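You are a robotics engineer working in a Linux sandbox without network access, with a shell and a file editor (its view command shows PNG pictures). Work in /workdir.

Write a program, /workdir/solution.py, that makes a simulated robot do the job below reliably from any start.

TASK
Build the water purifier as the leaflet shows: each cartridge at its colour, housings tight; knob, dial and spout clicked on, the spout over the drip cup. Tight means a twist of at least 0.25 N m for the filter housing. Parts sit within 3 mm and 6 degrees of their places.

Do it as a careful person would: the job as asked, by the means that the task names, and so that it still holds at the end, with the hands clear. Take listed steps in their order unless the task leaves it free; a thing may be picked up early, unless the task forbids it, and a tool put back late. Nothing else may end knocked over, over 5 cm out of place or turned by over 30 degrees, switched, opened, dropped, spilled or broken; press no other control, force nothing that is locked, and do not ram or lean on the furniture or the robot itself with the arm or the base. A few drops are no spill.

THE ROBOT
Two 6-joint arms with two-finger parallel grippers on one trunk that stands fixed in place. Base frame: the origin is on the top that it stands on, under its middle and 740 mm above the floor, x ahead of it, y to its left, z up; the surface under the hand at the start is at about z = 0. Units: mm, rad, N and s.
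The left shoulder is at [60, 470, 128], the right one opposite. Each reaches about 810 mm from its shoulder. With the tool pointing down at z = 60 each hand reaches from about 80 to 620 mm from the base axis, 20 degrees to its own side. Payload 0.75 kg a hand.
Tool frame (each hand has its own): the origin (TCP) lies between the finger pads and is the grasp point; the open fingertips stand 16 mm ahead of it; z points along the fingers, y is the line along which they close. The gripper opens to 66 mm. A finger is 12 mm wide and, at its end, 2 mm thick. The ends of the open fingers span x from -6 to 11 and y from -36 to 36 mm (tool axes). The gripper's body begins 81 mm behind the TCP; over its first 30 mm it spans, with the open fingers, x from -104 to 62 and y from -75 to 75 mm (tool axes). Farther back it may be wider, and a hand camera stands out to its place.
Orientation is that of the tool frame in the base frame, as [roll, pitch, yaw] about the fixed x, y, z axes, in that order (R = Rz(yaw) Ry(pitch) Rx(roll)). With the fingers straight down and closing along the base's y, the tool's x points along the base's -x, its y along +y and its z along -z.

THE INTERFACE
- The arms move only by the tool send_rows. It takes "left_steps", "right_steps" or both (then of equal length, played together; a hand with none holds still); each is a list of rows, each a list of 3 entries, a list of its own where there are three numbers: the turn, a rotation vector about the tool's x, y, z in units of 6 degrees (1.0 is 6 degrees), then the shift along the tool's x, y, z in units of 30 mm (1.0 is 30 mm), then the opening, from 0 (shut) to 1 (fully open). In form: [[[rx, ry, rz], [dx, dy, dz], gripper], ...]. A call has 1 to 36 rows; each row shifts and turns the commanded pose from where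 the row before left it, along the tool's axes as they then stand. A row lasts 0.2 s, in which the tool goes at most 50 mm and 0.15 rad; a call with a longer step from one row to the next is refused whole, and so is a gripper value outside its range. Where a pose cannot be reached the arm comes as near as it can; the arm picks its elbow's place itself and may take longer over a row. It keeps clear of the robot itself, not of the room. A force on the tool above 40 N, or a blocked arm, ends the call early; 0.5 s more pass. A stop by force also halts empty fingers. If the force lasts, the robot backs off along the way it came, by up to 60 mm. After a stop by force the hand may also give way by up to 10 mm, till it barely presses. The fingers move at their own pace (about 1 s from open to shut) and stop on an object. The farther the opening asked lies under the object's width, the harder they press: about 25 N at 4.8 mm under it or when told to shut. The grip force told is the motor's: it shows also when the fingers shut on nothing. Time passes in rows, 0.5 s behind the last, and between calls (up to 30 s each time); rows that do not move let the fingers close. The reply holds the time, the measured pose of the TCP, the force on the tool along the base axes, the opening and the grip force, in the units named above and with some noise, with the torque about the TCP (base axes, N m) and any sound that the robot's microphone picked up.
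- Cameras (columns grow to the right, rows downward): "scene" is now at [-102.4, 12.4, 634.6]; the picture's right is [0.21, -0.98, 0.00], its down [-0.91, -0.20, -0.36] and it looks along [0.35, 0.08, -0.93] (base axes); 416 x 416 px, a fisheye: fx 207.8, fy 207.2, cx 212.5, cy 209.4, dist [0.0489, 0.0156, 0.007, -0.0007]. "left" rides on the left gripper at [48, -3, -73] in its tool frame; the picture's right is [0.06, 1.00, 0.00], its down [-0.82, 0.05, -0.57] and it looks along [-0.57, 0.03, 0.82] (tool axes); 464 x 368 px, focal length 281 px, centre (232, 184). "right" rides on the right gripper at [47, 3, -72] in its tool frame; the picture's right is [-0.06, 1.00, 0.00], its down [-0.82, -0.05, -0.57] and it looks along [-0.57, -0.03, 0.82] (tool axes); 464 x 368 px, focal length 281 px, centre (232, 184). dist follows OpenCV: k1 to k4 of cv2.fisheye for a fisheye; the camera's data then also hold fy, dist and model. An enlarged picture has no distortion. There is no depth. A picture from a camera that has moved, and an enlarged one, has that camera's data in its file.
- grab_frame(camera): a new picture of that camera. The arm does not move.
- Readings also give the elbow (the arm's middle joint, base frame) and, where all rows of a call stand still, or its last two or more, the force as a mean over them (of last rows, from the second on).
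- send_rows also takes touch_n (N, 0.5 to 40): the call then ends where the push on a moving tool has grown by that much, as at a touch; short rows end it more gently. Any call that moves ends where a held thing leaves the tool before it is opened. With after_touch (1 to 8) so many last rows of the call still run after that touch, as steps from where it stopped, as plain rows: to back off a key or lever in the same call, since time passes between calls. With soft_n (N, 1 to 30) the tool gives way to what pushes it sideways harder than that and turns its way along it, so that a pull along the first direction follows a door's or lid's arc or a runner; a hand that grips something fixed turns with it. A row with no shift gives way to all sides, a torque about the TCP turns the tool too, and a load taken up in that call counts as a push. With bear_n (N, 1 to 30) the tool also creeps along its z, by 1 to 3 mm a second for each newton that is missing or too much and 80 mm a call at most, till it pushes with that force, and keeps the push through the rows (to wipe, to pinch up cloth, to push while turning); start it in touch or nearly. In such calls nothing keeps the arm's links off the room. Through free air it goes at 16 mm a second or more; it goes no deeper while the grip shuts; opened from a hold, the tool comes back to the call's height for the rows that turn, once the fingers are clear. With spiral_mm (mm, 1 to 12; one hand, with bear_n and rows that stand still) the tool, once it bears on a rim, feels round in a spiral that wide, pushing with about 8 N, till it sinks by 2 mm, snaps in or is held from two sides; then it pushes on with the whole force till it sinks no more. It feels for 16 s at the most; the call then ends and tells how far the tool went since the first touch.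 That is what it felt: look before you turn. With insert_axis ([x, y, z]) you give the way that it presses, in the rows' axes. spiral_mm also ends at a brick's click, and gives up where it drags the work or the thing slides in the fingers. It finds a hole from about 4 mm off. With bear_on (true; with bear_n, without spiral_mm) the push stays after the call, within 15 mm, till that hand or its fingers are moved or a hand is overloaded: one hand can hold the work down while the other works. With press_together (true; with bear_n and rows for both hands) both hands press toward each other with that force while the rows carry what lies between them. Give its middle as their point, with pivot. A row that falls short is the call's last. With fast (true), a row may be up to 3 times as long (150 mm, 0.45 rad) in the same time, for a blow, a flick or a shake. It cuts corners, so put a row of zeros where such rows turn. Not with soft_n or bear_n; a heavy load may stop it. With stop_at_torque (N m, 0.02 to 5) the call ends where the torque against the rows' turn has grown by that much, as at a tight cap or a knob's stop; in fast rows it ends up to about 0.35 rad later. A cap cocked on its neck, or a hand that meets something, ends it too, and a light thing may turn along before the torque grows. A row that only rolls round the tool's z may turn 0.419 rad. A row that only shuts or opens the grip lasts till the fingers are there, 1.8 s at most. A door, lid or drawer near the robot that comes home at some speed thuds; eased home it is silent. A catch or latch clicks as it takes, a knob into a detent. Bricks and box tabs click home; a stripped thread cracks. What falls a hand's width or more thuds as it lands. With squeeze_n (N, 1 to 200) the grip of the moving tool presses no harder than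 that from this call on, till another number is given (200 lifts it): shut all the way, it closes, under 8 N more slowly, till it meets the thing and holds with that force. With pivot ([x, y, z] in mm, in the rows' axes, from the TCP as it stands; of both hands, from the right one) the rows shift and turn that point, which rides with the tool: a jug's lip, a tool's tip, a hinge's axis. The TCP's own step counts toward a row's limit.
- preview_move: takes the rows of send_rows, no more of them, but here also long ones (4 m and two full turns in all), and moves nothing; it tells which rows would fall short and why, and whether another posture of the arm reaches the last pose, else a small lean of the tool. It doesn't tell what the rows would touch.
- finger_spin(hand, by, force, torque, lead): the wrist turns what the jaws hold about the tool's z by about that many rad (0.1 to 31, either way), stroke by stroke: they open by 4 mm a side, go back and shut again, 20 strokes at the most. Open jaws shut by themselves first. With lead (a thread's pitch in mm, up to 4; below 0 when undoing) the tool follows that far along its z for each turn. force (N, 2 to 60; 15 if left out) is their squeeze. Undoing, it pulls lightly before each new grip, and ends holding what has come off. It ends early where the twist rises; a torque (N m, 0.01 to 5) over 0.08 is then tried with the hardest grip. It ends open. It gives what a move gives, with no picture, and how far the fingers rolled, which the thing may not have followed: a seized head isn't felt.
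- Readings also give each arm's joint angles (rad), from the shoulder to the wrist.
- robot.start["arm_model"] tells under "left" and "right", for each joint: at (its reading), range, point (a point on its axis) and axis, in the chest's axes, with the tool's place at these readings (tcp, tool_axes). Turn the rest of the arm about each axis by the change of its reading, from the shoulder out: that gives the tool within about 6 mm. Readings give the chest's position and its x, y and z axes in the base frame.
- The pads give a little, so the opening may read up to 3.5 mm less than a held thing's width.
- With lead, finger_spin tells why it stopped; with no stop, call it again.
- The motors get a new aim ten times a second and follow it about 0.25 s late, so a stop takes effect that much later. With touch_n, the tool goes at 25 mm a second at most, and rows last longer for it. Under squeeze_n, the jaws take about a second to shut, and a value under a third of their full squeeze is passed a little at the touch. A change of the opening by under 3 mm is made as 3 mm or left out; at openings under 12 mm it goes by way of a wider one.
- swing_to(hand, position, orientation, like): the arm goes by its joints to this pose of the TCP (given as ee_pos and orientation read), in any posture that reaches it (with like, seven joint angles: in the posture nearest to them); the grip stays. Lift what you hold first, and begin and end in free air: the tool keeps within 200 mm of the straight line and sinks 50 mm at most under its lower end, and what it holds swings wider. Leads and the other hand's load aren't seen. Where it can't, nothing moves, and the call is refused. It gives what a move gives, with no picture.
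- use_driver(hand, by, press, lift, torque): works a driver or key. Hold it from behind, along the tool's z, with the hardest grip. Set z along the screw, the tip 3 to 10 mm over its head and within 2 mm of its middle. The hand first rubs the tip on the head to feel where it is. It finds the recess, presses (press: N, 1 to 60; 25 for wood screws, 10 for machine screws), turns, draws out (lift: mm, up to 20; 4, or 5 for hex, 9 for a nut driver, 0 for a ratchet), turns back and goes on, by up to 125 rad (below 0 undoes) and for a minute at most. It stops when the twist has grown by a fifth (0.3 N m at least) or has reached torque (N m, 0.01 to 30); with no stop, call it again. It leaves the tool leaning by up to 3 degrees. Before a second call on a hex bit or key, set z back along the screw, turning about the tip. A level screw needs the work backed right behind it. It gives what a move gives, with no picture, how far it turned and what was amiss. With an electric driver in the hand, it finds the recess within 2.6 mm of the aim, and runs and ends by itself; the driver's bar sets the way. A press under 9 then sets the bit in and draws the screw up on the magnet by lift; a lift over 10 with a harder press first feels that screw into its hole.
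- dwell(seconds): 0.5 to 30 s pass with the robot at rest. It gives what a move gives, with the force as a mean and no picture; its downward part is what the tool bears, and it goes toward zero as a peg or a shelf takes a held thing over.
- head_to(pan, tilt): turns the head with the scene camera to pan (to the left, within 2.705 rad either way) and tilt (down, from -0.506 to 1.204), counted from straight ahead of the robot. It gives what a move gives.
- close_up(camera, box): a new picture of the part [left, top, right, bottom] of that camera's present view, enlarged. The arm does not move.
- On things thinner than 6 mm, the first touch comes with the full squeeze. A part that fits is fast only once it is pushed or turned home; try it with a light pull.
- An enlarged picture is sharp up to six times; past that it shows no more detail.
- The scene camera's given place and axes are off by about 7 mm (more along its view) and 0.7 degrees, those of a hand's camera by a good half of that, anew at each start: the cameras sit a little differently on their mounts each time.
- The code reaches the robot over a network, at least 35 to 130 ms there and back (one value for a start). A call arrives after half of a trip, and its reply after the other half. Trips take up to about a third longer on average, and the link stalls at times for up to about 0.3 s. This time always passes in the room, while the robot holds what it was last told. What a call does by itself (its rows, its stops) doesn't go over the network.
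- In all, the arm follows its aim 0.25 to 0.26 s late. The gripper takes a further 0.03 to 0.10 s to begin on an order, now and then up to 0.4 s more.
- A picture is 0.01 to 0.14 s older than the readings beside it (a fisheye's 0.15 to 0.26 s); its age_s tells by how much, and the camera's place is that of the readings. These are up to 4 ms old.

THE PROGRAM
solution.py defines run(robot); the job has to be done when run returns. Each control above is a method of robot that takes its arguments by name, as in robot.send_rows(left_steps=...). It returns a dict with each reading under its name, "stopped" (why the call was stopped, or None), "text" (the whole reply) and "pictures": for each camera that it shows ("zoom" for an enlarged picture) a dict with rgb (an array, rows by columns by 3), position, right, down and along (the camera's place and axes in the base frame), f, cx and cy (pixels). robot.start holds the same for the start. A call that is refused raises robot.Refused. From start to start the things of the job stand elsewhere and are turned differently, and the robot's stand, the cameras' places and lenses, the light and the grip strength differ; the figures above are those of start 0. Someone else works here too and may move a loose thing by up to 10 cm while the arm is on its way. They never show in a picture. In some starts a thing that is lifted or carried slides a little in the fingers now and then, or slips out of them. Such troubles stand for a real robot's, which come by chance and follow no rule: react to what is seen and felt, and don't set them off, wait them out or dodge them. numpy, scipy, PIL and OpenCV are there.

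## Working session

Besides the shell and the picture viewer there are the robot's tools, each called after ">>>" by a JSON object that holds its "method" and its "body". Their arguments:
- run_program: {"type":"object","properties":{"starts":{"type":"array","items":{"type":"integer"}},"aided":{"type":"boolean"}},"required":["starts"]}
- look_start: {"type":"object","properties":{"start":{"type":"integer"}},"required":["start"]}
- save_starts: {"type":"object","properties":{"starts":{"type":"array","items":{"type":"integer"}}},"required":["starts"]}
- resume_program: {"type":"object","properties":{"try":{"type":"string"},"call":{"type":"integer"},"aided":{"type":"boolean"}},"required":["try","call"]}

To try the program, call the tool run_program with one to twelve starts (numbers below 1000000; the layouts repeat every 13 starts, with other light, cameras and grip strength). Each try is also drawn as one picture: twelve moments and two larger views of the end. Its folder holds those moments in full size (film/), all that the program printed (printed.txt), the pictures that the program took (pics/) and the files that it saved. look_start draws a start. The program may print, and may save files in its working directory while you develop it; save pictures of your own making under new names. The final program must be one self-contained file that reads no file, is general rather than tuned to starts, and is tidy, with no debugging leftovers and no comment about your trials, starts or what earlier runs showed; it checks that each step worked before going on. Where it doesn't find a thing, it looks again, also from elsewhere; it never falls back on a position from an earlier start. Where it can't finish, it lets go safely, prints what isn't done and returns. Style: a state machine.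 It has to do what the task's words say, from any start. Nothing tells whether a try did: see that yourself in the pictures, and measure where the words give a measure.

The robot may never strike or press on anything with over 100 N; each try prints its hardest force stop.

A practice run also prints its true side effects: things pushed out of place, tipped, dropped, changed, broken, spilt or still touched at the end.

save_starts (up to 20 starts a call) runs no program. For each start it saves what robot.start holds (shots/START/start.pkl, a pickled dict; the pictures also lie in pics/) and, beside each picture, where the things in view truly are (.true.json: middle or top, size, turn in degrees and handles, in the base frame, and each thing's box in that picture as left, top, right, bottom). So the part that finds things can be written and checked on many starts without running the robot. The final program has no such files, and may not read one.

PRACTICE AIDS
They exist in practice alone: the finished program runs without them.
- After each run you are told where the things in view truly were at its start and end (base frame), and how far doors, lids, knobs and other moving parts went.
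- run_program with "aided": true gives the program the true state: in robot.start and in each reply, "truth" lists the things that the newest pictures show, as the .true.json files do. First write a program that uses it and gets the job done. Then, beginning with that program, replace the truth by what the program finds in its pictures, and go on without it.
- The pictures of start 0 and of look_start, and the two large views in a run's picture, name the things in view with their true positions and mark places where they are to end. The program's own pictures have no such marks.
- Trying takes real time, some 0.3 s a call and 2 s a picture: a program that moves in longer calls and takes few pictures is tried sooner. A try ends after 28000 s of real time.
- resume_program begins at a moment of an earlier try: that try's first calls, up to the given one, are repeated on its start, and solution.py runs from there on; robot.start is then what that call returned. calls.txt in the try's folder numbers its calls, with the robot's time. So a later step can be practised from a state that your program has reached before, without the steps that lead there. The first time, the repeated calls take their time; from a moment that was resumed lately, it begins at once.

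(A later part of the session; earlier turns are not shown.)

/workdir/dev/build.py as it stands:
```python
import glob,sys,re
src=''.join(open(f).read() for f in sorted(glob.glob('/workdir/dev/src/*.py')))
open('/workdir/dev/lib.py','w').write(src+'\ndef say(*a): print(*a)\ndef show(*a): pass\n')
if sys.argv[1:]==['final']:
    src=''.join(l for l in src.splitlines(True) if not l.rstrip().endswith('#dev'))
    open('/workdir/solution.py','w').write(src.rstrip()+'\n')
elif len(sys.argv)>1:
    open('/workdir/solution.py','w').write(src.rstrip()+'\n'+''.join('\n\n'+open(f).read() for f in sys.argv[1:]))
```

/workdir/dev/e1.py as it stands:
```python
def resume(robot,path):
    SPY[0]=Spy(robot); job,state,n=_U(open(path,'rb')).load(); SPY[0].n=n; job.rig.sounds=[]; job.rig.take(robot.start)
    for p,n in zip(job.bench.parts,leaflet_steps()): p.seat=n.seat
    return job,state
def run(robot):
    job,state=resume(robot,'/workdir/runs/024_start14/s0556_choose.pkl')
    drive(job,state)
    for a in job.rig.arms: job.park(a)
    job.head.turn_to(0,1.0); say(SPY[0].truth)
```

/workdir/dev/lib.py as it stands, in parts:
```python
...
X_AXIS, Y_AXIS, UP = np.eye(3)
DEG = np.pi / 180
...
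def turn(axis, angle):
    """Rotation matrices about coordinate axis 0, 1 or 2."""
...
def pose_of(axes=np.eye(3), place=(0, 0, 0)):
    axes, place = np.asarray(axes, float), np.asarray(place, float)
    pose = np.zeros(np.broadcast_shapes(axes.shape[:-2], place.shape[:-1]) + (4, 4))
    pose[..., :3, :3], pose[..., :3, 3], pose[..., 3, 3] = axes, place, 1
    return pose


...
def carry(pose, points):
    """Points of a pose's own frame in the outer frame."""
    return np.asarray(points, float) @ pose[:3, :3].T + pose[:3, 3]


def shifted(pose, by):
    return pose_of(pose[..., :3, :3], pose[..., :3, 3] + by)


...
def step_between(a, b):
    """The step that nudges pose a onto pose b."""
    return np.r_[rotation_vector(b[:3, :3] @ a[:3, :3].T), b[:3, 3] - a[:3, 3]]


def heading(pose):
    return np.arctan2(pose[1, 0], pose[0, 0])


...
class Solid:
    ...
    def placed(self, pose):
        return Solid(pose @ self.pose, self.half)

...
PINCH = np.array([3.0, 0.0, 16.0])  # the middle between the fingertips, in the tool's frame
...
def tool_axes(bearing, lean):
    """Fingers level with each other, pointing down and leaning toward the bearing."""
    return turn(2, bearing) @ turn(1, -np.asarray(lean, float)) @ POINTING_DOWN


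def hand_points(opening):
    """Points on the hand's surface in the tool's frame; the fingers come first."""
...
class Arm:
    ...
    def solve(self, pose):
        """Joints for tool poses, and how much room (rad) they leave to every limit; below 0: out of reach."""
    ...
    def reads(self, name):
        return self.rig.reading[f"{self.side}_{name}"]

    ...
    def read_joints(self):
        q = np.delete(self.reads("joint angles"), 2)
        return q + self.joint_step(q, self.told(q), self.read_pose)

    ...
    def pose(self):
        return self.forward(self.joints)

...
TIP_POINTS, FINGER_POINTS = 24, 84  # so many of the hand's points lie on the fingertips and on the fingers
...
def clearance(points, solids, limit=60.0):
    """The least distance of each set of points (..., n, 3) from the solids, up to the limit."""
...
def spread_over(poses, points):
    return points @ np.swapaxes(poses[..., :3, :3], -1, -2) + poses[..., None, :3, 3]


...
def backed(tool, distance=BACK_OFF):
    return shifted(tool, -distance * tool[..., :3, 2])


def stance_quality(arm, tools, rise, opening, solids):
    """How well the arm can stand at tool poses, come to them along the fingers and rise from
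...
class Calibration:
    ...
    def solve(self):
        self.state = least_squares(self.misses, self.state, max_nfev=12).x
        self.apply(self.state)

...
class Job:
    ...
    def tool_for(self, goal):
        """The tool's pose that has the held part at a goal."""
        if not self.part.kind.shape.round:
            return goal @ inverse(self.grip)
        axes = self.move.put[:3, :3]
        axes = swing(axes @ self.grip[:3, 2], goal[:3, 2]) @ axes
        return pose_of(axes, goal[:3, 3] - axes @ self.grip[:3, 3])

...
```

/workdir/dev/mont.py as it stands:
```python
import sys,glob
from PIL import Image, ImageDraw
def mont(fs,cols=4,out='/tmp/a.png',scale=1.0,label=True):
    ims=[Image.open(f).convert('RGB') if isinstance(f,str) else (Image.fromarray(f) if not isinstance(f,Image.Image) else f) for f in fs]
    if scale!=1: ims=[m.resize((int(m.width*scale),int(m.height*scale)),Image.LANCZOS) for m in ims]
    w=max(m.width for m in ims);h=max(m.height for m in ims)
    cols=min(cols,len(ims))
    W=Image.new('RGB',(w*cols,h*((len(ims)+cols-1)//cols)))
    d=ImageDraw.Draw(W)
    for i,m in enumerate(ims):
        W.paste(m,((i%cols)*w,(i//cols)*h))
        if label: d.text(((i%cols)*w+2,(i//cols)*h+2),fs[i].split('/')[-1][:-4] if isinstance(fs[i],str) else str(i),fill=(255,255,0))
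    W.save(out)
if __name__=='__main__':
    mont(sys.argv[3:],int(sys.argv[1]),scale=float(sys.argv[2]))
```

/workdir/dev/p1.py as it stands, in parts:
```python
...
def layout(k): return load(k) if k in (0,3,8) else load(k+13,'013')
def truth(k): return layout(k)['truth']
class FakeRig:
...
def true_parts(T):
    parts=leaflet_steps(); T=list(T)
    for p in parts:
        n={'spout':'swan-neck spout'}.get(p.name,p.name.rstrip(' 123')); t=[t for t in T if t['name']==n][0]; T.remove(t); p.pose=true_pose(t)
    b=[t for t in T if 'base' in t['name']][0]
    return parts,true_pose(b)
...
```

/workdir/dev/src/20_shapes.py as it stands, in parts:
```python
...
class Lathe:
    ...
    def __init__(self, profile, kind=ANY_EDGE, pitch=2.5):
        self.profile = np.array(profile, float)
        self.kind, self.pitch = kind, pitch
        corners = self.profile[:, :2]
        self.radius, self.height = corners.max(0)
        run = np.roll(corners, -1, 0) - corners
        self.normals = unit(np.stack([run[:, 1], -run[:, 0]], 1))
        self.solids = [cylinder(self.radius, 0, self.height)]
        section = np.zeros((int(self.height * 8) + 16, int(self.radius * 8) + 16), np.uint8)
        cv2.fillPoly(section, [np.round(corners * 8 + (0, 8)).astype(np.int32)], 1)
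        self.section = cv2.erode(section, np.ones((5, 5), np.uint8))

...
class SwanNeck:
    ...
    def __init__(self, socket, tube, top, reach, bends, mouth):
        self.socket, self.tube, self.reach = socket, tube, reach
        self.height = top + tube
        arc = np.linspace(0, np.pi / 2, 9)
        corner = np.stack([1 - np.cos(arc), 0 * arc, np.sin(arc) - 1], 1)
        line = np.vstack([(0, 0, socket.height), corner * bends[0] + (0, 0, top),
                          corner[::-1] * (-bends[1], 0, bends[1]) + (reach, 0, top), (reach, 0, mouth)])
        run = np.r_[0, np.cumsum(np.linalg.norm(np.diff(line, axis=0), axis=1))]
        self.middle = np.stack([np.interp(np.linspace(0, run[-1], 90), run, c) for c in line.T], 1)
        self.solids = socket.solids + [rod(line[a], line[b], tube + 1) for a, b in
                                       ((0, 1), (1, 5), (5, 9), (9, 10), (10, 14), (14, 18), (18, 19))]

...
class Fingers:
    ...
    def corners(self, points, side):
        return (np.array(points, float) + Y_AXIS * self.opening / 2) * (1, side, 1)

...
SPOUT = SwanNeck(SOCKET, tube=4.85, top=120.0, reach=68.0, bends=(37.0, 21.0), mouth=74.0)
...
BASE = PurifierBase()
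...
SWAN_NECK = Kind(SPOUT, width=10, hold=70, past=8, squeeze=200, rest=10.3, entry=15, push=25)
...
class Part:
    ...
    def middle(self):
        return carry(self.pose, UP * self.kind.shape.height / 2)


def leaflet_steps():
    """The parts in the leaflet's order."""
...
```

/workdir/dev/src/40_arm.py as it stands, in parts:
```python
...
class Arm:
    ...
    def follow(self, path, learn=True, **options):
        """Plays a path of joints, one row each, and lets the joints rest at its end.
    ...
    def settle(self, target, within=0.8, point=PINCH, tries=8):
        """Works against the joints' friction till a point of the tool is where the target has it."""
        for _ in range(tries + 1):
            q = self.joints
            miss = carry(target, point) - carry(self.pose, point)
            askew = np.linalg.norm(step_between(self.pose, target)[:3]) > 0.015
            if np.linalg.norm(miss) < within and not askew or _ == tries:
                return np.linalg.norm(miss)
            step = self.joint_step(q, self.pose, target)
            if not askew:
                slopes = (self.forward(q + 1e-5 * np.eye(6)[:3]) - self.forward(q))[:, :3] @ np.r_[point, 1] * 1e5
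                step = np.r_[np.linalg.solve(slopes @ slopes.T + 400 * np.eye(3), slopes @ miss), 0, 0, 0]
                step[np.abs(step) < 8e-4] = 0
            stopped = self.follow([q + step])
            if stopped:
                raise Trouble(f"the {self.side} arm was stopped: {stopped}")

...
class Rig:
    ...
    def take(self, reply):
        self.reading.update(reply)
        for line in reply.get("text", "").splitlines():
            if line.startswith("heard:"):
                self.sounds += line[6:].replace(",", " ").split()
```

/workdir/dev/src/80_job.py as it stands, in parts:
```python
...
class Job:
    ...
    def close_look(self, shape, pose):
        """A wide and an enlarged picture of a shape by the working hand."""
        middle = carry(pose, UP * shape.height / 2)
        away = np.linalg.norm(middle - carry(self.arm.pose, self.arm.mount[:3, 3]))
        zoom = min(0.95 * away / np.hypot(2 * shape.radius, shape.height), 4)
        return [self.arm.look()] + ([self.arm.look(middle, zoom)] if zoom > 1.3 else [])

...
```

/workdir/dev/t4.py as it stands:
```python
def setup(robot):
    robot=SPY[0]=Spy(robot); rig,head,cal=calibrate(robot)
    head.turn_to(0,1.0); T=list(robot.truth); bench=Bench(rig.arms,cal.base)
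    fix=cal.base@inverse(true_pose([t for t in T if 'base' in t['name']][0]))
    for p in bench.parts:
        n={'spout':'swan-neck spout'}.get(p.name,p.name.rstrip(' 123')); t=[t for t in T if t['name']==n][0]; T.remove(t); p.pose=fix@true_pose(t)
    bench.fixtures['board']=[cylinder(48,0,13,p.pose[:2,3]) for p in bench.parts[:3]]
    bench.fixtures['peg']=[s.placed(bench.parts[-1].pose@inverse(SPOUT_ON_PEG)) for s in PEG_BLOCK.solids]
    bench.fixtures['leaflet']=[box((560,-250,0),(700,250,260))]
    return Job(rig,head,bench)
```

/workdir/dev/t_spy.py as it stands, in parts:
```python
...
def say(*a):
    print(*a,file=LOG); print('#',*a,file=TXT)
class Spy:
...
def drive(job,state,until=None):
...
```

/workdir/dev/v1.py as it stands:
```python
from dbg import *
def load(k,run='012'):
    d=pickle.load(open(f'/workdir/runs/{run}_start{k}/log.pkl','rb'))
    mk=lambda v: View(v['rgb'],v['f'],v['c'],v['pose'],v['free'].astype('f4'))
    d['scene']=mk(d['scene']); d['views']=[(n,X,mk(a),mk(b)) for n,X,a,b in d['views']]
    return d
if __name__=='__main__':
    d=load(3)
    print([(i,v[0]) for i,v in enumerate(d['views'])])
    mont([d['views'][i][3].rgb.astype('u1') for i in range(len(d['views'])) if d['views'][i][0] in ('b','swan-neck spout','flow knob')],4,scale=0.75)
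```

```bash
cd /workdir/dev; python3 - <<'E'
from p1 import *
L=layout(1); v=L['scene']; print(v.rgb.shape,v.f,v.centre,v.pose)
for t in L['truth']: print(t)
cv2.imwrite('/tmp/a.jpg',v.rgb[...,::-1])
E
cat dbg.py
```

```text
(740, 1380, 3) 642.863210616475 [664.9  805.78] [[  0.    -1.     0.   -85.78]
 [ -1.     0.     0.    -4.9 ]
 [  0.     0.    -1.   642.86]
 [  0.     0.     0.     1.  ]]
{'name': 'purifier base', 'centre': [243.0, -9.0, 28.0], 'size': [324.0, 150.0, 56.0], 'yaw': 87.0, 'tilt': 0, 'foot_top_z': [0.0, 56.0]}
{'name': 'sealing ring', 'centre': [394.0, 170.0, 17.0], 'size': [59.0, 59.0, 5.0], 'yaw': -93.0, 'tilt': 0, 'foot_top_z': [14.0, 19.0]}
{'name': 'sediment cartridge', 'centre': [324.0, -387.0, 48.0], 'size': [40.0, 40.0, 95.0], 'yaw': -77.0, 'tilt': 0, 'foot_top_z': [0.0, 95.0]}
{'name': 'sealing ring', 'centre': [399.0, 260.0, 17.0], 'size': [59.0, 59.0, 5.0], 'yaw': -93.0, 'tilt': 0, 'foot_top_z': [14.0, 19.0]}
{'name': 'carbon cartridge', 'centre': [311.0, -448.0, 48.0], 'size': [40.0, 40.0, 95.0], 'yaw': -93.0, 'tilt': 0, 'foot_top_z': [0.0, 95.0]}
{'name': 'sealing ring', 'centre': [405.0, 350.0, 17.0], 'size': [59.0, 59.0, 5.0], 'yaw': -93.0, 'tilt': 0, 'foot_top_z': [14.0, 19.0]}
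{'name': 'membrane cartridge', 'centre': [344.0, -317.0, 48.0], 'size': [40.0, 40.0, 95.0], 'yaw': 93.0, 'tilt': 0, 'foot_top_z': [0.0, 95.0]}
{'name': 'spout collar', 'centre': [487.0, -50.0, 5.0], 'size': [36.0, 36.0, 10.0], 'yaw': 112.0, 'tilt': 0, 'foot_top_z': [0.0, 10.0]}
{'name': 'drip cup', 'centre': [196.0, -439.0, 11.0], 'size': [54.0, 54.0, 22.0], 'yaw': 104.0, 'tilt': 0, 'foot_top_z': [0.0, 22.0]}
{'name': 'drip grille', 'centre': [504.0, 209.0, 5.0], 'size': [47.0, 47.0, 9.0], 'yaw': -167.0, 'tilt': 0, 'foot_top_z': [0.0, 9.0]}
{'name': 'filter housing', 'centre': [457.0, -195.0, 29.0], 'size': [59.0, 59.0, 113.0], 'yaw': 67.0, 'tilt': 91, 'foot_top_z': [-2.0, 59.0]}
{'name': 'filter housing', 'centre': [453.0, -311.0, 29.0], 'size': [59.0, 59.0, 113.0], 'yaw': 4.0, 'tilt': 91, 'foot_top_z': [-2.0, 59.0]}
{'name': 'filter housing', 'centre': [415.0, -480.0, 29.0], 'size': [59.0, 59.0, 113.0], 'yaw': 157.0, 'tilt': 91, 'foot_top_z': [-2.0, 59.0]}
{'name': 'swan-neck spout', 'centre': [291.0, -237.0, 73.0], 'size': [22.0, 84.0, 125.0], 'yaw': -80.0, 'tilt': 4, 'foot_top_z': [8.0, 138.0]}
{'name': 'flow knob', 'centre': [476.0, -382.0, 10.0], 'size': [30.0, 29.0, 20.0], 'yaw': 127.0, 'tilt': 0, 'foot_top_z': [0.0, 20.0]}
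{'name': 'month dial', 'centre': [126.0, -290.0, 7.0], 'size': [40.0, 40.0, 14.0], 'yaw': 80.0, 'tilt': 0, 'foot_top_z': [0.0, 14.0]}
import pickle,glob,json,sys,time
from lib import *
from mont import mont
np.set_printoptions(precision=2,suppress=True,linewidth=220)
def pic_pose(p): return pose_of(Rotation.from_matrix(np.stack([p['right'],p['down'],p['along']],1)).as_matrix(),p['position'])
def tool_pose(r,h): return pose_of(Rotation.from_euler('xyz',r[h+'_orientation']).as_matrix(),r[h+'_ee_pos'])
def overlay(view,items,scale=2,crop=None,gamma=1.0,mask=False):
    im=(255*(np.clip(view.rgb,0,255)/255)**gamma).astype('u1')
    if mask: im[...,1]=np.where(view.free<.5,im[...,1]//2+60,im[...,1])
    im=cv2.resize(im,None,fx=scale,fy=scale,interpolation=cv2.INTER_CUBIC); us=[]
    for k,(shape,pose) in enumerate(items):
        e=shape.edges(carry(inverse(pose),view.eye)); u,z=view.project(carry(pose,e[:,:3])); us.append(u)
        for a,w in zip(u,e[:,9]):
            if abs(a).max()<5000: cv2.circle(im,tuple(((a*scale-.5)*8).astype(int).tolist()),6,(255,0,0) if w>.9 else (0,255,0),-1,cv2.LINE_AA,3)
    if crop:
        u=np.concatenate(us)*scale; c=((u.min(0)+u.max(0))/2); 
        im=cv2.getRectSubPix(im,(crop,crop),tuple(np.round(c)+.5*(1-crop%2)))
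    return im[ WARN:0@0.262] global loadsave.cpp:1063 imwrite_ Unsupported depth image for selected encoder is fallbacked to CV_8U.
```

View /tmp/a.jpg

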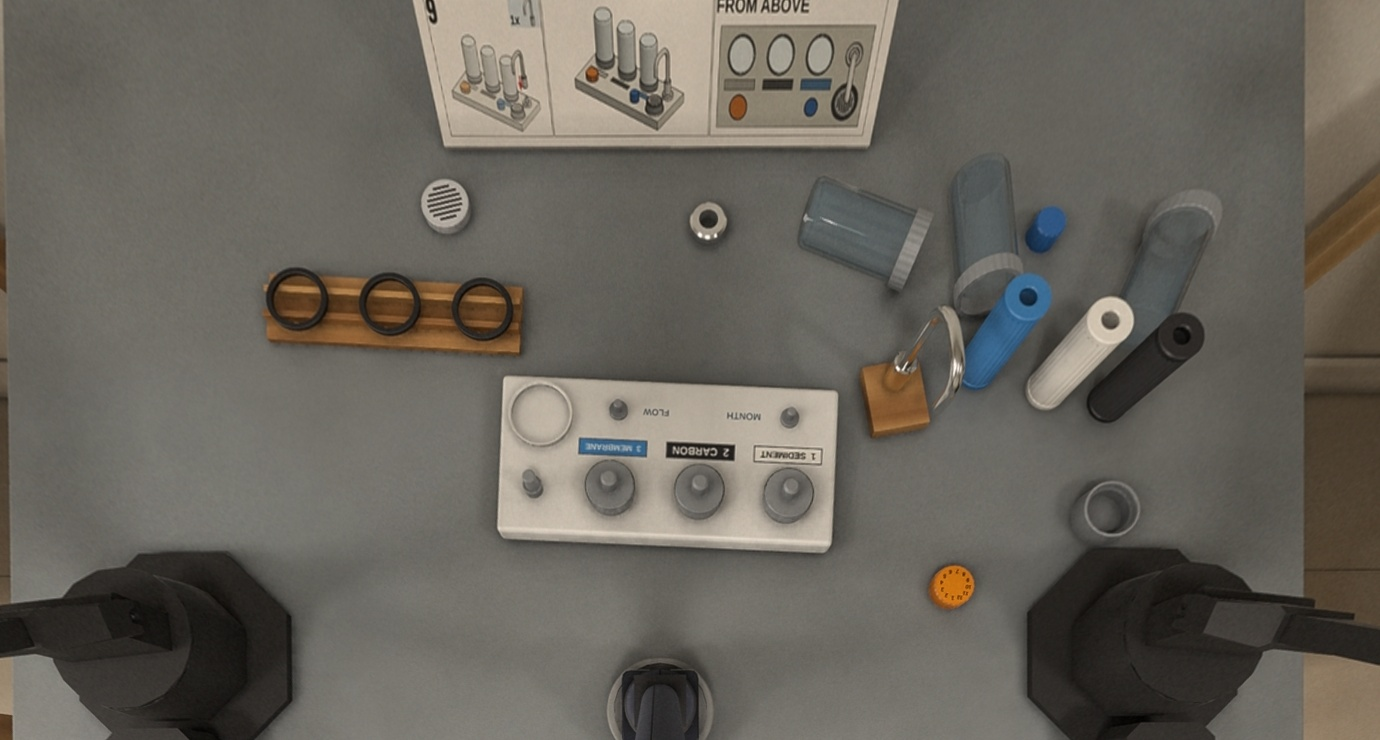

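```bash
cd /workdir/dev; python3 - <<'E'
import re
p='src/20_shapes.py'; s=open(p).read()
s=s.replace("""        self.radius, self.height = corners.max(0)
""","""        self.radius, self.height = corners.max(0)
        self.centre, self.size = UP * self.height / 2, np.hypot(2 * self.radius, self.height)
""")
s=s.replace("""        self.height = top + tube
""","""        self.radius, self.height = reach / 2 + socket.radius, top + tube
        self.centre, self.size = np.array([reach / 2, 0, top / 2]), np.hypot(2 * self.radius, self.height)
""")
s=s.replace("return carry(self.pose, UP * self.kind.shape.height / 2)","return carry(self.pose, self.kind.shape.centre)")
open(p,'w').write(s)
p='src/80_job.py'; s=open(p).read()
s=s.replace("middle = carry(pose, UP * shape.height / 2)","middle = carry(pose, shape.centre)").replace("np.hypot(2 * shape.radius, shape.height), 4)","shape.size, 4)")
open(p,'w').write(s)
E
python3 build.py t_spy.py t_cal.py t4.py e1.py
```

```text
(no output)
```

>>> {"method": "resume_program", "body": {"try": "024_start14", "call": 556, "aided": true}}

```text
start 14: the program ran to its end; ended at 1325 s after 124 calls; force stops 0; side effects: none; picture: runs/026_start14/film.png
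truly, at the start (base frame, mm): purifier base middle [243.0, -9.0, 28.0], turned 87.0 degrees; sealing ring middle [394.0, 170.0, 17.0], turned -93.0 degrees; sediment cartridge middle [324.0, -387.0, 48.0], turned -77.0 degrees; sealing ring middle [399.0, 260.0, 17.0], turned -93.0 degrees; carbon cartridge middle [311.0, -448.0, 48.0], turned -93.0 degrees; sealing ring middle [405.0, 350.0, 17.0], turned -93.0 degrees; membrane cartridge middle [344.0, -317.0, 48.0], turned 93.0 degrees; spout collar middle [487.0, -50.0, 5.0], turned 112.0 degrees; drip cup middle [196.0, -439.0, 11.0], turned 104.0 degrees; drip grille middle [504.0, 209.0, 5.0], turned -167.0 degrees; filter housing middle [457.0, -195.0, 29.0], turned 67.0 degrees; filter housing middle [453.0, -311.0, 29.0], turned 4.0 degrees; filter housing middle [415.0, -480.0, 29.0], turned 157.0 degrees; swan-neck spout middle [291.0, -237.0, 73.0], turned -80.0 degrees; flow knob middle [476.0, -382.0, 10.0], turned 127.0 degrees; month dial middle [126.0, -290.0, 7.0], turned 80.0 degrees
truly, at the end (base frame, mm): purifier base middle [243.0, -9.0, 28.0], turned 87.0 degrees; sealing ring middle [212.0, 46.0, 29.0], turned 76.0 degrees; sediment cartridge middle [204.0, -122.0, 90.0], turned -65.0 degrees; carbon cartridge middle [208.0, -38.0, 90.0], turned -38.0 degrees; membrane cartridge middle [212.0, 46.0, 90.0], turned -165.0 degrees; spout collar middle [216.0, 120.0, 31.0], turned 109.0 degrees; drip cup middle [285.0, 112.0, 37.0], turned 37.0 degrees; drip grille middle [285.0, 111.0, 47.0], turned -23.0 degrees; filter housing middle [212.0, 46.0, 91.0], turned -77.0 degrees; filter housing middle [204.0, -122.0, 87.0], turned 117.0 degrees; filter housing middle [208.0, -38.0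, 87.0], turned 99.0 degrees; swan-neck spout middle [207.0, 303.0, 9.0], turned 31.0 degrees; flow knob middle [290.0, 38.0, 39.0], turned 100.0 degrees; month dial middle [282.0, -126.0, 36.0], turned 117.0 degrees; ribbed board middle [399.0, 260.0, 7.0], turned -93.0 degrees; peg block middle [311.0, -236.0, 14.0], turned -76.0 degrees
```

```bash
cd /workdir/runs/026_start14; grep -n "PLAN spout right" -A40 log.txt | cut -c1-260; ls v06[3-9]*; sed -n '/PLAN spout right/,$p' texts.txt | grep -v "^#" | grep -E "heard|stop|left the" | cut -c1-300
```

```text
70:PLAN spout right merit 1.24 seat leans 16.479738594556434 15.999999999999993
71--- 642 approach 1259
72--- 645 locate 1270
73-sight spout found 0.71 vis 0.69 [ 0.37 -0.22  2.36 -3.2  -1.38 -0.23]
74--- 646 grasp 1270
75-grasp err 0.4 opening 9.1 force 32.2 shift [0.44 0.37 0.03]
76--- 652 lift 1279
77-grip found 0.50 vis 0.45 [ 1.19  0.28 -0.69 -2.26 -2.25  2.46] opening 9.1
78--- 654 bring 1282
79--- 655 align 1290
80-grip found 0.41 vis 0.43 [ 0.16  0.81 -0.07  0.08 -0.64  1.1 ] opening 9.1
81-base found 0.63 vis 0.01 [0.02 0.   0.01 0.05 0.74 0.28] sd [0.41 0.6  0.6 ]
82-aligned 3.2 [-1.19 -2.12 21.08]
83--- 667 insert 1305
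84-down to 8 [-0.59 -1.09 12.84] [-0.7, -3.5, -0.4]
85-spiral stopped in row 2 (right hand): the held thing left the tool; the commanded pose is now the measured one [-1.37 -2.99  4.53] [1.0, 3.2, 0.9]
86-down to -2 [-0.91 -1.3   1.46] [0.1, 0.6, 0.3]
87-press None [  0.71   2.07 -19.48] [-3.2, -12.2, -2.3]
88-sounds []
89--- 673 release 1313
90--- 675 inspect 1317
91-sight spout found 0.09 vis 0.39 [ 0.15  0.04  5.74 -5.7  -1.5  -5.62]
92-TRUTH [127.  34.] z[26.0, 36.0] tilt 0 yaw 22 base [243.0, -9.0, 28.0] 87.0
93--- 676 choose 1317
94-[{'name': 'purifier base', 'centre': [243.0, -9.0, 28.0], 'size': [324.0, 150.0, 56.0], 'yaw': 87.0, 'tilt': 0, 'foot_top_z': [0.0, 56.0]}, {'name': 'sealing ring', 'centre': [212.0, 46.0, 29.0], 'size': [59.0, 59.0, 5.0], 'yaw': 76.0, 'tilt': 0, 'foot_top_
v0642_sight.jpg
v0646_sight.jpg
v0654_grip.jpg
v0656_grip.jpg
v0657_base.jpg
v0676_sight.jpg
669 send_rows {'right_steps': 2, 'bear_n': 25, 'insert_axis': [0.28, -0.02, 0.96], 'spiral_mm': 5} 1307.8 right joints allow a turn about the tool's z of: [3.142, -2.793]|stopped in row 2 (right hand): the held thing left the tool; the commanded pose is now the measured one
```

```bash
cd /workdir/runs/026_start14; python3 /workdir/dev/mont.py 3 0.8 v0646_sight.jpg v0654_grip.jpg v0656_grip.jpg v0657_base.jpg v0676_sight.jpg; sed -n '/^# -- 655 align/,$p' texts.txt | cut -c1-250 | head -50
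```

```text
# -- 655 align 1290
656 grab_frame {'camera': 'right'} None 
# grip found 0.41 vis 0.43 [ 0.16  0.81 -0.07  0.08 -0.64  1.1 ] opening 9.1
657 grab_frame {'camera': 'right'} None 
# base found 0.63 vis 0.01 [0.02 0.   0.01 0.05 0.74 0.28] sd [0.41 0.6  0.6 ]
658 send_rows {'right_steps': 4} 1292.2 right joints allow a turn about the tool's z of: [3.142, -2.793]
659 send_rows {'right_steps': 4} 1293.6 right joints allow a turn about the tool's z of: [3.142, -2.793]
660 send_rows {'right_steps': 4} 1295.0 right joints allow a turn about the tool's z of: [3.142, -2.793]
661 send_rows {'right_steps': 4} 1296.4 right joints allow a turn about the tool's z of: [3.142, -2.793]
662 send_rows {'right_steps': 4} 1297.8 right joints allow a turn about the tool's z of: [3.142, -2.793]
663 send_rows {'right_steps': 4} 1299.2 right joints allow a turn about the tool's z of: [3.142, -2.793]
664 send_rows {'right_steps': 4} 1300.7 right joints allow a turn about the tool's z of: [3.142, -2.793]
665 send_rows {'right_steps': 4} 1302.1 right joints allow a turn about the tool's z of: [3.142, -2.793]
666 send_rows {'right_steps': 4} 1303.5 right joints allow a turn about the tool's z of: [3.142, -2.793]
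667 send_rows {'right_steps': 4} 1304.9 right joints allow a turn about the tool's z of: [3.142, -2.793]
# aligned 3.2 [-1.19 -2.12 21.08]
# -- 667 insert 1305
668 send_rows {'right_steps': 6, 'touch_n': 20} 1306.7 right joints allow a turn about the tool's z of: [3.142, -2.793]
# down to 8 [-0.59 -1.09 12.84] [-0.7, -3.5, -0.4]
669 send_rows {'right_steps': 2, 'bear_n': 25, 'insert_axis': [0.28, -0.02, 0.96], 'spiral_mm': 5} 1307.8 right joints allow a turn about the tool's z of: [3.142, -2.793]|stopped in row 2 (right hand): the held thing left the tool; the commanded pose
670 swing_to {'hand': 'right', 'position': [217.96, 109.61, 143.88], 'like': [1.25, 0.75, 0.0, 0.73, 0.17, 1.39, -0.24], 'orientation': [3.03, 0.3, -1.68]} 1308.6 
# spiral stopped in row 2 (right hand): the held thing left the tool; the commanded pose is now the measured one [-1.37 -2.99  4.53] [1.0, 3.2, 0.9]
671 send_rows {'right_steps': 5, 'touch_n': 20} 1310.2 right joints allow a turn about the tool's z of: [3.142, -2.793]
# down to -2 [-0.91 -1.3   1.46] [0.1, 0.6, 0.3]
672 send_rows {'right_steps': 8, 'bear_n': 25, 'insert_axis': [0.28, -0.02, 0.96]} 1312.4 right joints allow a turn about the tool's z of: [3.316, -2.793]
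673 swing_to {'hand': 'right', 'position': [219.7, 113.49, 116.16], 'like': [1.25, 0.73, 0.0, 0.87, 0.17, 1.24, -0.25], 'orientation': [3.04, 0.33, -1.69]} 1313.2 
# press None [  0.71   2.07 -19.48] [-3.2, -12.2, -2.3]
# sounds []
# -- 673 release 1313
674 send_rows {'right_steps': 1, 'squeeze_n': 200} 1314.4 right joints allow a turn about the tool's z of: [3.316, -2.793]
675 send_rows {'right_steps': 9} 1317.0 right joints allow a turn about the tool's z of: [3.316, -2.793]
# -- 675 inspect 1317
676 grab_frame {'camera': 'right'} None 
# sight spout found 0.09 vis 0.39 [ 0.15  0.04  5.74 -5.7  -1.5  -5.62]
# TRUTH [127.  34.] z[26.0, 36.0] tilt 0 yaw 22 base [243.0, -9.0, 28.0] 87.0
# -- 676 choose 1317
677 send_rows {'right_steps': 24} 1322.9 right joints allow a turn about the tool's z of: [3.142, -2.793]
678 head_to {'pan': 0, 'tilt': 1.0} 1324.0 
679 dwell {'seconds': 0.5} 1325.0 
680 grab_frame {'camera': 'scene'} None 
# [{'name': 'purifier base', 'centre': [243.0, -9.0, 28.0], 'size': [324.0, 150.0, 56.0], 'yaw': 87.0, 'tilt': 0, 'foot_top_z': [0.0, 56.0]}, {'name': 'sealing ring', 'centre': [212.0, 46.0, 29.0], 'size': [59.0, 59.0, 5.0], 'yaw': 76.0, 'tilt': 0, '
```

View /tmp/a.png

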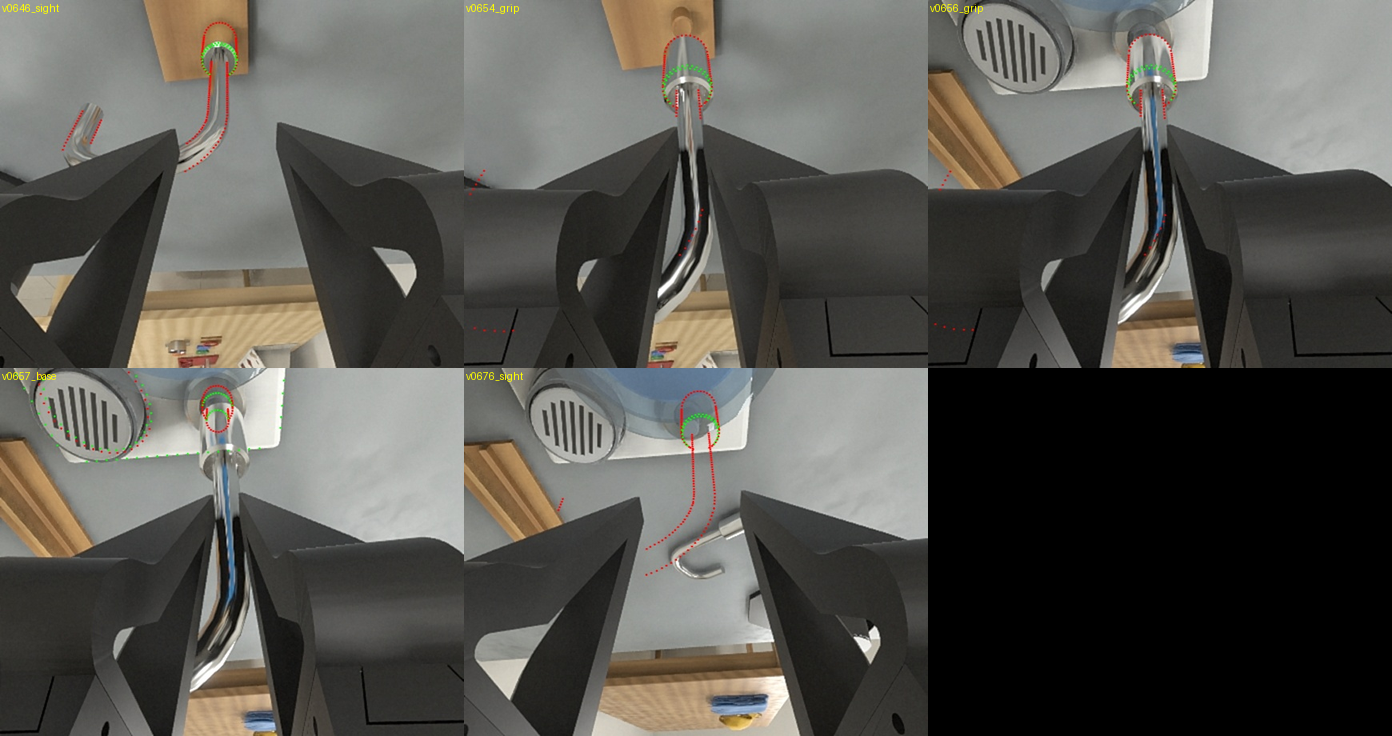

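```bash
cd /workdir/runs/026_start14; ls | grep -v -E "^(v0|s0)"; sed -n 655,670p calls.txt | cut -c1-400; ls pics | tail -5; ls film
```

```text
calls.txt
film
film.png
log.txt
pics
printed.txt
solution.py
texts.txt
655 1290.4 s send_rows
656 1290.5 s grab_frame
657 1290.7 s grab_frame
658 1292.2 s send_rows
659 1293.6 s send_rows
660 1295.0 s send_rows
661 1296.4 s send_rows
662 1297.8 s send_rows
663 1299.2 s send_rows
664 1300.7 s send_rows
665 1302.1 s send_rows
666 1303.5 s send_rows
667 1304.9 s send_rows
668 1306.7 s send_rows
669 1307.8 s send_rows
670 1308.6 s swing_to
720_right.png
740_right.json
740_right.png
744_scene.json
744_scene.png
00_1125s.png
01_1125s.png
02_1187s.png
03_1187s.png
04_1249s.png
05_1249s.png
06_1317s.png
07_1317s.png
08_1325s.png
09_1325s.png
10_1325s.png
11_1325s.png
```

```bash
cd /workdir/dev; cat > ld.py <<'E'
from p1 import *
import lib
SPY=[None]
class _U(pickle.Unpickler):
    def persistent_load(s,k): return None if k in('robot','view') else getattr(lib,k)
def ld(p): return _U(open(p,'rb')).load()[0]
E
python3 - <<'E'
from ld import *
for n in ('s0655_align','s0667_insert','s0673_release'):
    j=ld(f'../runs/026_start14/{n}.pkl'); a=j.arm
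    print(n,'read',a.read_joints.round(4).tolist(),'aim',a.aim.round(4).tolist(),'bias',a.bias*1000,'play',a.play*1000,a.reads('contact_force'))
    if j.grip is not None:
        t=shifted(j.tool_for(j.move.goal),UP*19); q,room=a.solve(t); print('  want',(q-a.offsets).round(4).tolist(),room, a.limits[0], step_between(a.pose,t))
        print('  clear',[round(float(clearance(carry(a.pose,hand_points(10)),[s])),1) for s in j.bench.parts[8].solids], j.bench.parts[8].pose[:3,3])
E
```

```text
s0655_align read [1.2529, 0.7865, 0.6519, 0.1714, 1.4684, -0.2327] aim [1.248, 0.7755, 0.6229, 0.1716, 1.4745, -0.2266] bias [-1.69  4.3  -7.07 -0.73  5.62  2.37] play [0.51 1.88 4.19 1.81 0.54 2.4 ] [-2.1, -7.3, -3.1]
  want [1.2475, 0.7902, 0.6661, 0.1733, 1.4461, -0.2288] 0.05250639861884258 [-2.    1.34] [ 0.    0.   -0.01  3.47  1.29 -6.  ]
  clear [23.6, 60.0] [216.19  46.39  30.85]
s0667_insert read [1.2507, 0.7739, 0.6851, 0.1713, 1.441, -0.2362] aim [1.249, 0.7609, 0.6609, 0.1709, 1.4399, -0.2355] bias [ -1.15   5.75 -15.45  -0.61   9.86   1.78] play [-0.3   2.59  3.9   1.87  0.41  1.37] [-4.3, -10.0, -4.3]
  want [1.2457, 0.7681, 0.7053, 0.1803, 1.416, -0.2323] 0.05430562733671621 [-2.    1.34] [ 0.01  0.01 -0.01  1.71  1.11 -2.11]
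  clear [22.1, 60.0] [216.19  46.39  30.85]
s0673_release read [1.2507, 0.7439, 0.8818, 0.1738, 1.2434, -0.2545] aim [1.2498, 0.7302, 0.8665, 0.174, 1.2425, -0.2525] bias [ -1.15   5.75 -15.45  -0.61   9.86   1.78] play [-0.3   2.59  3.9   1.87  0.41  1.37] [-3.2, -12.2, -2.3]
  want [1.2457, 0.7681, 0.7053, 0.1803, 1.416, -0.2323] 0.05430562733671621 [-2.    1.34] [-0.02  0.02 -0.01  0.72 -0.68 38.59]
  clear [2.7, 52.7] [216.19  46.39  30.85]
```

```bash
cd /workdir/dev; python3 - <<'E'
p='src/40_arm.py'; s=open(p).read()
s=s.replace("""            stopped = self.follow([q + step])
""","""            stopped = self.follow([q + step])
            say('  settle', askew, 'miss', miss, 'step', step * 1000, 'went', (self.joints - q) * 1000, 'aim-read', (self.aim - self.read_joints) * 1000, 'bias', self.bias * 1000, self.reads('contact_force'), self.reads('moment'))  #dev
""")
open(p,'w').write(s)
E
cat > e1.py <<'E'
def resume(robot,path):
    SPY[0]=Spy(robot); job,state,n=_U(open(path,'rb')).load(); SPY[0].n=n; job.rig.sounds=[]; job.rig.take(robot.start)
    for p,n in zip(job.bench.parts,leaflet_steps()): p.seat=n.seat
    return job,state
def run(robot):
    job,state=resume(robot,'/workdir/runs/024_start14/s0556_choose.pkl')
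    drive(job,state,lambda j,s: s=='insert' and j.part.kind is SWAN_NECK)
E
python3 build.py t_spy.py t_cal.py t4.py e1.py
```

```text
(no output)
```

>>> {"method": "resume_program", "body": {"try": "024_start14", "call": 556, "aided": true}}

```text
start 14: the program ran to its end; ended at 1333 s after 119 calls; force stops 0; side effects: none; picture: runs/027_start14/film.png
truly, at the start (base frame, mm): purifier base middle [243.0, -9.0, 28.0], turned 87.0 degrees; sealing ring middle [394.0, 170.0, 17.0], turned -93.0 degrees; sediment cartridge middle [324.0, -387.0, 48.0], turned -77.0 degrees; sealing ring middle [399.0, 260.0, 17.0], turned -93.0 degrees; carbon cartridge middle [311.0, -448.0, 48.0], turned -93.0 degrees; sealing ring middle [405.0, 350.0, 17.0], turned -93.0 degrees; membrane cartridge middle [344.0, -317.0, 48.0], turned 93.0 degrees; spout collar middle [487.0, -50.0, 5.0], turned 112.0 degrees; drip cup middle [196.0, -439.0, 11.0], turned 104.0 degrees; drip grille middle [504.0, 209.0, 5.0], turned -167.0 degrees; filter housing middle [457.0, -195.0, 29.0], turned 67.0 degrees; filter housing middle [453.0, -311.0, 29.0], turned 4.0 degrees; filter housing middle [415.0, -480.0, 29.0], turned 157.0 degrees; swan-neck spout middle [291.0, -237.0, 73.0], turned -80.0 degrees; flow knob middle [476.0, -382.0, 10.0], turned 127.0 degrees; month dial middle [126.0, -290.0, 7.0], turned 80.0 degrees
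truly, at the end (base frame, mm): purifier base middle [243.0, -9.0, 28.0], turned 87.0 degrees; sealing ring middle [212.0, 46.0, 29.0], turned 76.0 degrees; sediment cartridge middle [204.0, -122.0, 90.0], turned -65.0 degrees; carbon cartridge middle [208.0, -38.0, 90.0], turned -38.0 degrees; membrane cartridge middle [212.0, 46.0, 90.0], turned -165.0 degrees; spout collar middle [216.0, 121.0, 31.0], turned 113.0 degrees; drip cup middle [286.0, 112.0, 37.0], turned 40.0 degrees; drip grille middle [286.0, 111.0, 47.0], turned -23.0 degrees; filter housing middle [212.0, 46.0, 91.0], turned -77.0 degrees; filter housing middle [204.0, -122.0, 87.0], turned 117.0 degrees; filter housing middle [208.0, -38.0, 87.0], turned 99.0 degrees; swan-neck spout middle [292.0, -242.0, 73.0], turned -84.0 degrees; flow knob middle [290.0, 38.0, 39.0], turned 100.0 degrees; month dial middle [282.0, -126.0, 36.0], turned 117.0 degrees; ribbed board middle [399.0, 260.0, 7.0], turned -93.0 degrees; peg block middle [314.0, -239.0, 14.0], turned -84.0 degrees
```

```bash
cd /workdir/runs/027_start14; grep -n "PLAN spout right" -A40 log.txt | tr -s ' ' | cut -c1-330
```

```text
103:PLAN spout right merit 1.24 seat leans 16.479738594556434 15.999999999999993
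104--- 652 approach 1290
105--- 655 locate 1301
106-sight spout found 0.73 vis 0.74 [-0.21 0.23 3.62 -3.6 0.64 2.13]
107--- 656 grasp 1301
108- settle False miss [ 0.74 0.13 -1.51] step [-1.36 6.24 -2.78 0. 0. 0. ] went [ 0.02 5.82 0.08 -0.33 -5.78 1.23] aim-read [ -0.56 -12.21 -9.78 -0.59 4.98 -0.37] bias [ 0.27 1.29 0.93 -0.91 0.2 0.86] [3.6, 2.6, 0.5] [-0.05, 0.08, 0.05]
109-grasp err 1.0 opening 0.0 force 25.2 shift [-0.89 -0.94 0.25]
110--- 660 lift 1308
111-grip found 0.25 vis 0.50 [-0.56 -2.24 0.01 -2.68 -0.71 -0.09] opening 0.0
112--- 662 bring 1310
113--- 663 align 1319
114-grip found 0.05 vis 0.51 [-1.14 0.91 0.12 -0.75 1.97 0.4 ] opening 0.0
115-base found 0.77 vis 0.02 [ 0.03 0. -0.03 0.21 0.47 0.45] sd [0.36 0.55 0.61]
116- settle False miss [-0.75 1.18 4.57] step [ 1.72 -6.4 -1.94 0. 0. 0. ] went [ 4.79 -7.76 7.33 -2.62 -2.42 4.86] aim-read [ -3.69 -21.96 -22.52 0.96 5.73 -1.44] bias [-1.85 -1.45 -7.45 -1.66 4.31 3.42] [3.3, 12.7, 2.7] [-0.15, 0.03, -0.06]
117- settle False miss [1.59 1.09 2.31] step [-2.04 0. -6.03 0. 0. 0. ] went [-2.25 -0.24 -0.71 -3.46 -1.83 0.14] aim-read [ -1.64 -22.53 -21.76 1.8 5.14 3.28] bias [-1.76 -1.45 -9.57 -1.66 4.31 3.42] [0.2, 2.3, -1.0] [0.09, -0.07, -0.05]
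118- settle False miss [-0.82 1.04 1.83] step [ 1.77 -1.33 -2.91 0. 0. 0. ] went [-0.05 -4.12 0.05 0.45 -2.87 -0.05] aim-read [ 0.05 -19.97 -21.54 -2.1 6.18 3.47] bias [ -1.04 -0.33 -10.76 -1.66 4.31 3.42] [1.3, 5.9, 0.7] [0.11, -0.03, -0.01]
119- settle False miss [-1.02 0. -0.82] step [1.61 0.83 0.88 0. 0. 0. ] went [ 2.07 2.72 1.85 -1.47 -0.02 1.96] aim-read [ -1.5 -23.52 -20.72 -0.18 3.33 1.46] bias [ -1.22 -1.09 -11.15 -1.66 4.31 3.42] [3.8, 12.1, 3.1] [-0.11, -0.01, -0.02]
120- settle False miss [0.01 0.38 1.5 ] step [ 0. -1.9 -0.97 0. 0. 0. ] went [-0.27 -3.22 5.3 -0.39 -2.15 1.53] aim-read [ -0.96 -21.06 -26.41 -1.26 5.46 1.89] bias [ -1.22 -0.56 -13.65 -1.66 4.31 3.42] [-0.3, -2.1, -1.8] [0.1, -0.04, 0.08]
121- settle False miss [-0.1 0.87 1.28] step [ 0. 0. -3.35 0. 0. 0. ] went [ 0.38 3.04 -10.22 -1.92 5.58 1.25] aim-read [ -1.6 -24.89 -15.78 0.26 -2.26 2.17] bias [ -1.22 -0.56 -10.9 -1.66 4.31 3.42] [-1.0, -1.5, -2.3] [0.1, -0.06, -0.03]
122- settle False miss [-0.55 0.28 -0.15] step [1. 0. 0. 0. 0. 0.] went [-0.03 -2.17 7.71 0.48 -7.39 -0.74] aim-read [ -0.19 -19.7 -27.61 -2.14 10.7 4.16] bias [ -0.81 -0.56 -10.9 -1.66 4.31 3.42] [3.6, 12.6, 1.8] [-0.14, -0.02, -0.02]
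123- settle False miss [-0.55 -0.06 0.84] step [ 0.84 -2.25 1.52 0. 0. 0. ] went [-0.17 -1.69 6.39 1.43 -1.27 -0.65] aim-read [ 0.2 -22.4 -24.77 -3.09 4.58 4.07] bias [ -0.41 -0.78 -12.85 -1.66 4.31 3.42] [1.7, 4.6, -0.3] [-0.05, 0.01, 0.03]
124- settle False miss [0. 0.88 1.98] step [ 0. -1.48 -3.08 0. 0. 0. ] went [ -0.15 -5.31 -10.98 -0.46 7.91 1.13] aim-read [ -0.26 -18.23 -13.95 -1.2 -4.6 2.29] bias [-0.41 0.75 -9.69 -1.66 4.31 3.42] [-3.2, -10.7, -3.2] [0.08, -0.05, -0.03]
125-aligned 4.7 [ 0.4 -0.14 23.69]
```

```bash
cd /workdir/dev
cat > sp1.py <<'E'
from p1 import *
rig=FakeRig(st)
def fam(name):
    out=[]
    if name=='A':
        for lean in np.arange(-60,91,10)*DEG:
            for flip in (0,1):
                for at in ((1.5,0,93),(0,0,75)):
                    ax=tool_axes(flip*np.pi,lean*(1-2*flip)); out.append((pose_of(ax,np.array(at)-ax@(PINCH-7*UP)),lean,flip*np.pi))
    else:
        h={'S':20,'T':55}[name]
        for b in np.arange(24)*15*DEG:
            for lean in np.r_[np.arange(20,96,10),-np.arange(20,96,10)]*DEG:
                ax=tool_axes(b,lean); out.append((pose_of(ax,UP*h-ax@(PINCH-7*UP)),lean,b))
    G=np.array([o[0] for o in out]); w={'A':10,'T':10,'S':22}[name]
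    ok=np.ones(len(G),bool)
    tube=[s for s in SPOUT.solids]
    for d in (0,10,20,35,50):
        ok&=clearance(spread_over(backed(G,d),hand_points(w+24)),tube)>5
    ok&=clearance(spread_over(G,hand_points(w)[FINGER_POINTS:]),tube)>8
    if name!='A': ok&=clearance(spread_over(G,hand_points(w)),tube[2:])>4
    return G[ok],np.array([o[1:] for o in out])[ok],w
F={n:fam(n) for n in 'AST'}; print({n:len(f[0]) for n,f in F.items()})
for k in range(13):
    parts,B=true_parts(truth(k)); sp=parts[-1]
    for p in parts[:-1]: p.pose=B@p.seat
    solids=[s.placed(B) for s in BASE.solids]+[s for o in parts[:-1] for s in o.solids]
    goal=B@sp.seat; line='%2d base %4d stub %s peg %s arch %4d |'%(k,heading(B)/DEG,goal[:2,3].round(),sp.pose[:2,3].round(),heading(sp.pose)/DEG)
    for n,(G,info,w) in F.items():
        for a in rig.arms:
            t=stance_quality(a,sp.pose@G,45,w+24,solids); c=stance_quality(a,goal@G,25,w+24,solids)
            anyy=np.max([stance_quality(a,goal@pose_of(turn(2,y*DEG))@G,25,w+24,solids) for y in range(-45,226,15)],0)
            f=lambda x:'%.1f'%x.max() if x.max()>-9 else ' - '
            line+=' %s%s:%s/%s=%s(%s)'%(n,a.side[0],f(t),f(c),f(np.minimum(t,c)),f(np.minimum(t,anyy)))
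    print(line,flush=True)
E
python3 sp1.py
```

```text
{'A': 58, 'S': 231, 'T': 177}
 0 base  156 stub [143.  53.] peg [ 347. -156.] arch  166 | Al: - /1.5= - ( - ) Ar:1.9/ - = - (1.2) Sl: - / - = - ( - ) Sr:1.9/ - = - ( - ) Tl: - / - = - ( - ) Tr:1.9/ - = - ( - )
 1 base   87 stub [215. 120.] peg [ 326. -231.] arch -170 | Al: - /1.7= - ( - ) Ar:2.0/ - = - (1.2) Sl:0.5/1.5= - (0.5) Sr:1.9/ - = - ( - ) Tl:1.3/1.8= - (1.3) Tr:1.9/ - = - ( - )
 2 base  -94 stub [ 327. -135.] peg [ 245. -227.] arch  173 | Al: - / - = - ( - ) Ar:1.9/1.7=1.7(1.9) Sl: - / - = - ( - ) Sr:1.9/1.8=1.8(1.8) Tl:1.2/ - = - ( - ) Tr:2.0/1.9=1.9(1.9)
 3 base   13 stub [390. 117.] peg [ 363. -155.] arch  167 | Al: - /1.7= - ( - ) Ar:1.9/1.6= - (1.4) Sl:1.8/1.8= - (1.8) Sr:1.9/ - = - (1.1) Tl:1.7/1.8= - (1.7) Tr:1.9/ - = - (1.4)
 4 base  -89 stub [ 405. -164.] peg [ 305. -291.] arch  177 | Al: - / - = - ( - ) Ar:2.0/1.7=1.7(2.0) Sl: - / - = - ( - ) Sr:2.0/1.8=1.8(1.8) Tl: - / - = - ( - ) Tr:2.0/1.8=1.8(1.8)
 5 base -103 stub [ 407. -187.] peg [ 361. -274.] arch -180 | Al: - / - = - ( - ) Ar:2.0/1.7=1.7(2.0) Sl: - / - = - ( - ) Sr:1.9/1.8=1.8(1.8) Tl: - / - = - ( - ) Tr:1.9/1.9=1.9(1.9)
 6 base  -82 stub [ 439. -165.] peg [ 263. -267.] arch -174 | Al: - / - = - ( - ) Ar:2.0/1.7=1.7(2.0) Sl: - / - = - ( - ) Sr:1.9/1.8=1.8(1.8) Tl:1.2/ - = - ( - ) Tr:2.0/1.8=1.8(1.8)
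 7 base -170 stub [147. -49.] peg [ 349. -158.] arch  161 | Al: - / - = - ( - ) Ar:1.9/1.2=1.2(1.4) Sl: - / - = - ( - ) Sr:1.9/0.7=0.7(0.7) Tl: - / - = - ( - ) Tr:1.9/1.0=1.0(1.0)
 8 base -179 stub [139.   5.] peg [ 282. -175.] arch  153 | Al: - / - = - ( - ) Ar:1.9/ - = - (1.2) Sl:1.1/ - = - ( - ) Sr:1.9/ - = - ( - ) Tl:1.2/ - = - (0.5) Tr:1.9/0.6=0.6(0.6)
 9 base    3 stub [452.   6.] peg [ 263. -190.] arch  167 | Al: - /1.7= - ( - ) Ar:1.9/1.7=1.0(1.7) Sl:1.2/1.7= - (1.2) Sr:1.9/ - = - (1.4) Tl:1.4/1.8= - (0.8) Tr:1.9/ - = - (1.7)
10 base   -3 stub [434.  96.] peg [ 398. -113.] arch  173 | Al: - /1.7= - ( - ) Ar:1.9/1.6=1.3(1.4) Sl:1.9/1.8= - (1.8) Sr:1.9/ - = - (1.2) Tl:1.8/1.8= - (1.6) Tr:1.9/ - = - (1.6)
11 base -100 stub [ 369. -134.] peg [ 295. -230.] arch -179 | Al: - / - = - ( - ) Ar:2.0/1.7=1.7(2.0) Sl: - / - = - ( - ) Sr:2.0/1.8=1.8(1.8) Tl:1.4/ - = - ( - ) Tr:1.9/1.8=1.8(1.8)
12 base   98 stub [372.  78.] peg [ 361. -274.] arch -180 | Al: - /1.7= - ( - ) Ar:2.0/0.8=0.8(1.6) Sl: - /1.8= - ( - ) Sr:1.9/ - = - ( - ) Tl: - /1.8= - ( - ) Tr:1.9/0.4= - (0.4)
```

```bash
cd /workdir/dev; python3 - <<'E'
from p1 import *
ims=[cv2.resize(layout(k)['scene'].rgb[100:700].clip(0,255).astype('u1'),None,fx=.4,fy=.4,interpolation=cv2.INTER_AREA) for k in range(13) if k!=1]
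cv2.imwrite('/tmp/a.jpg',np.vstack([np.hstack(ims[i:i+3]) for i in range(0,12,3)])[...,::-1],[1,92])
E
```

```text
(no output)
```

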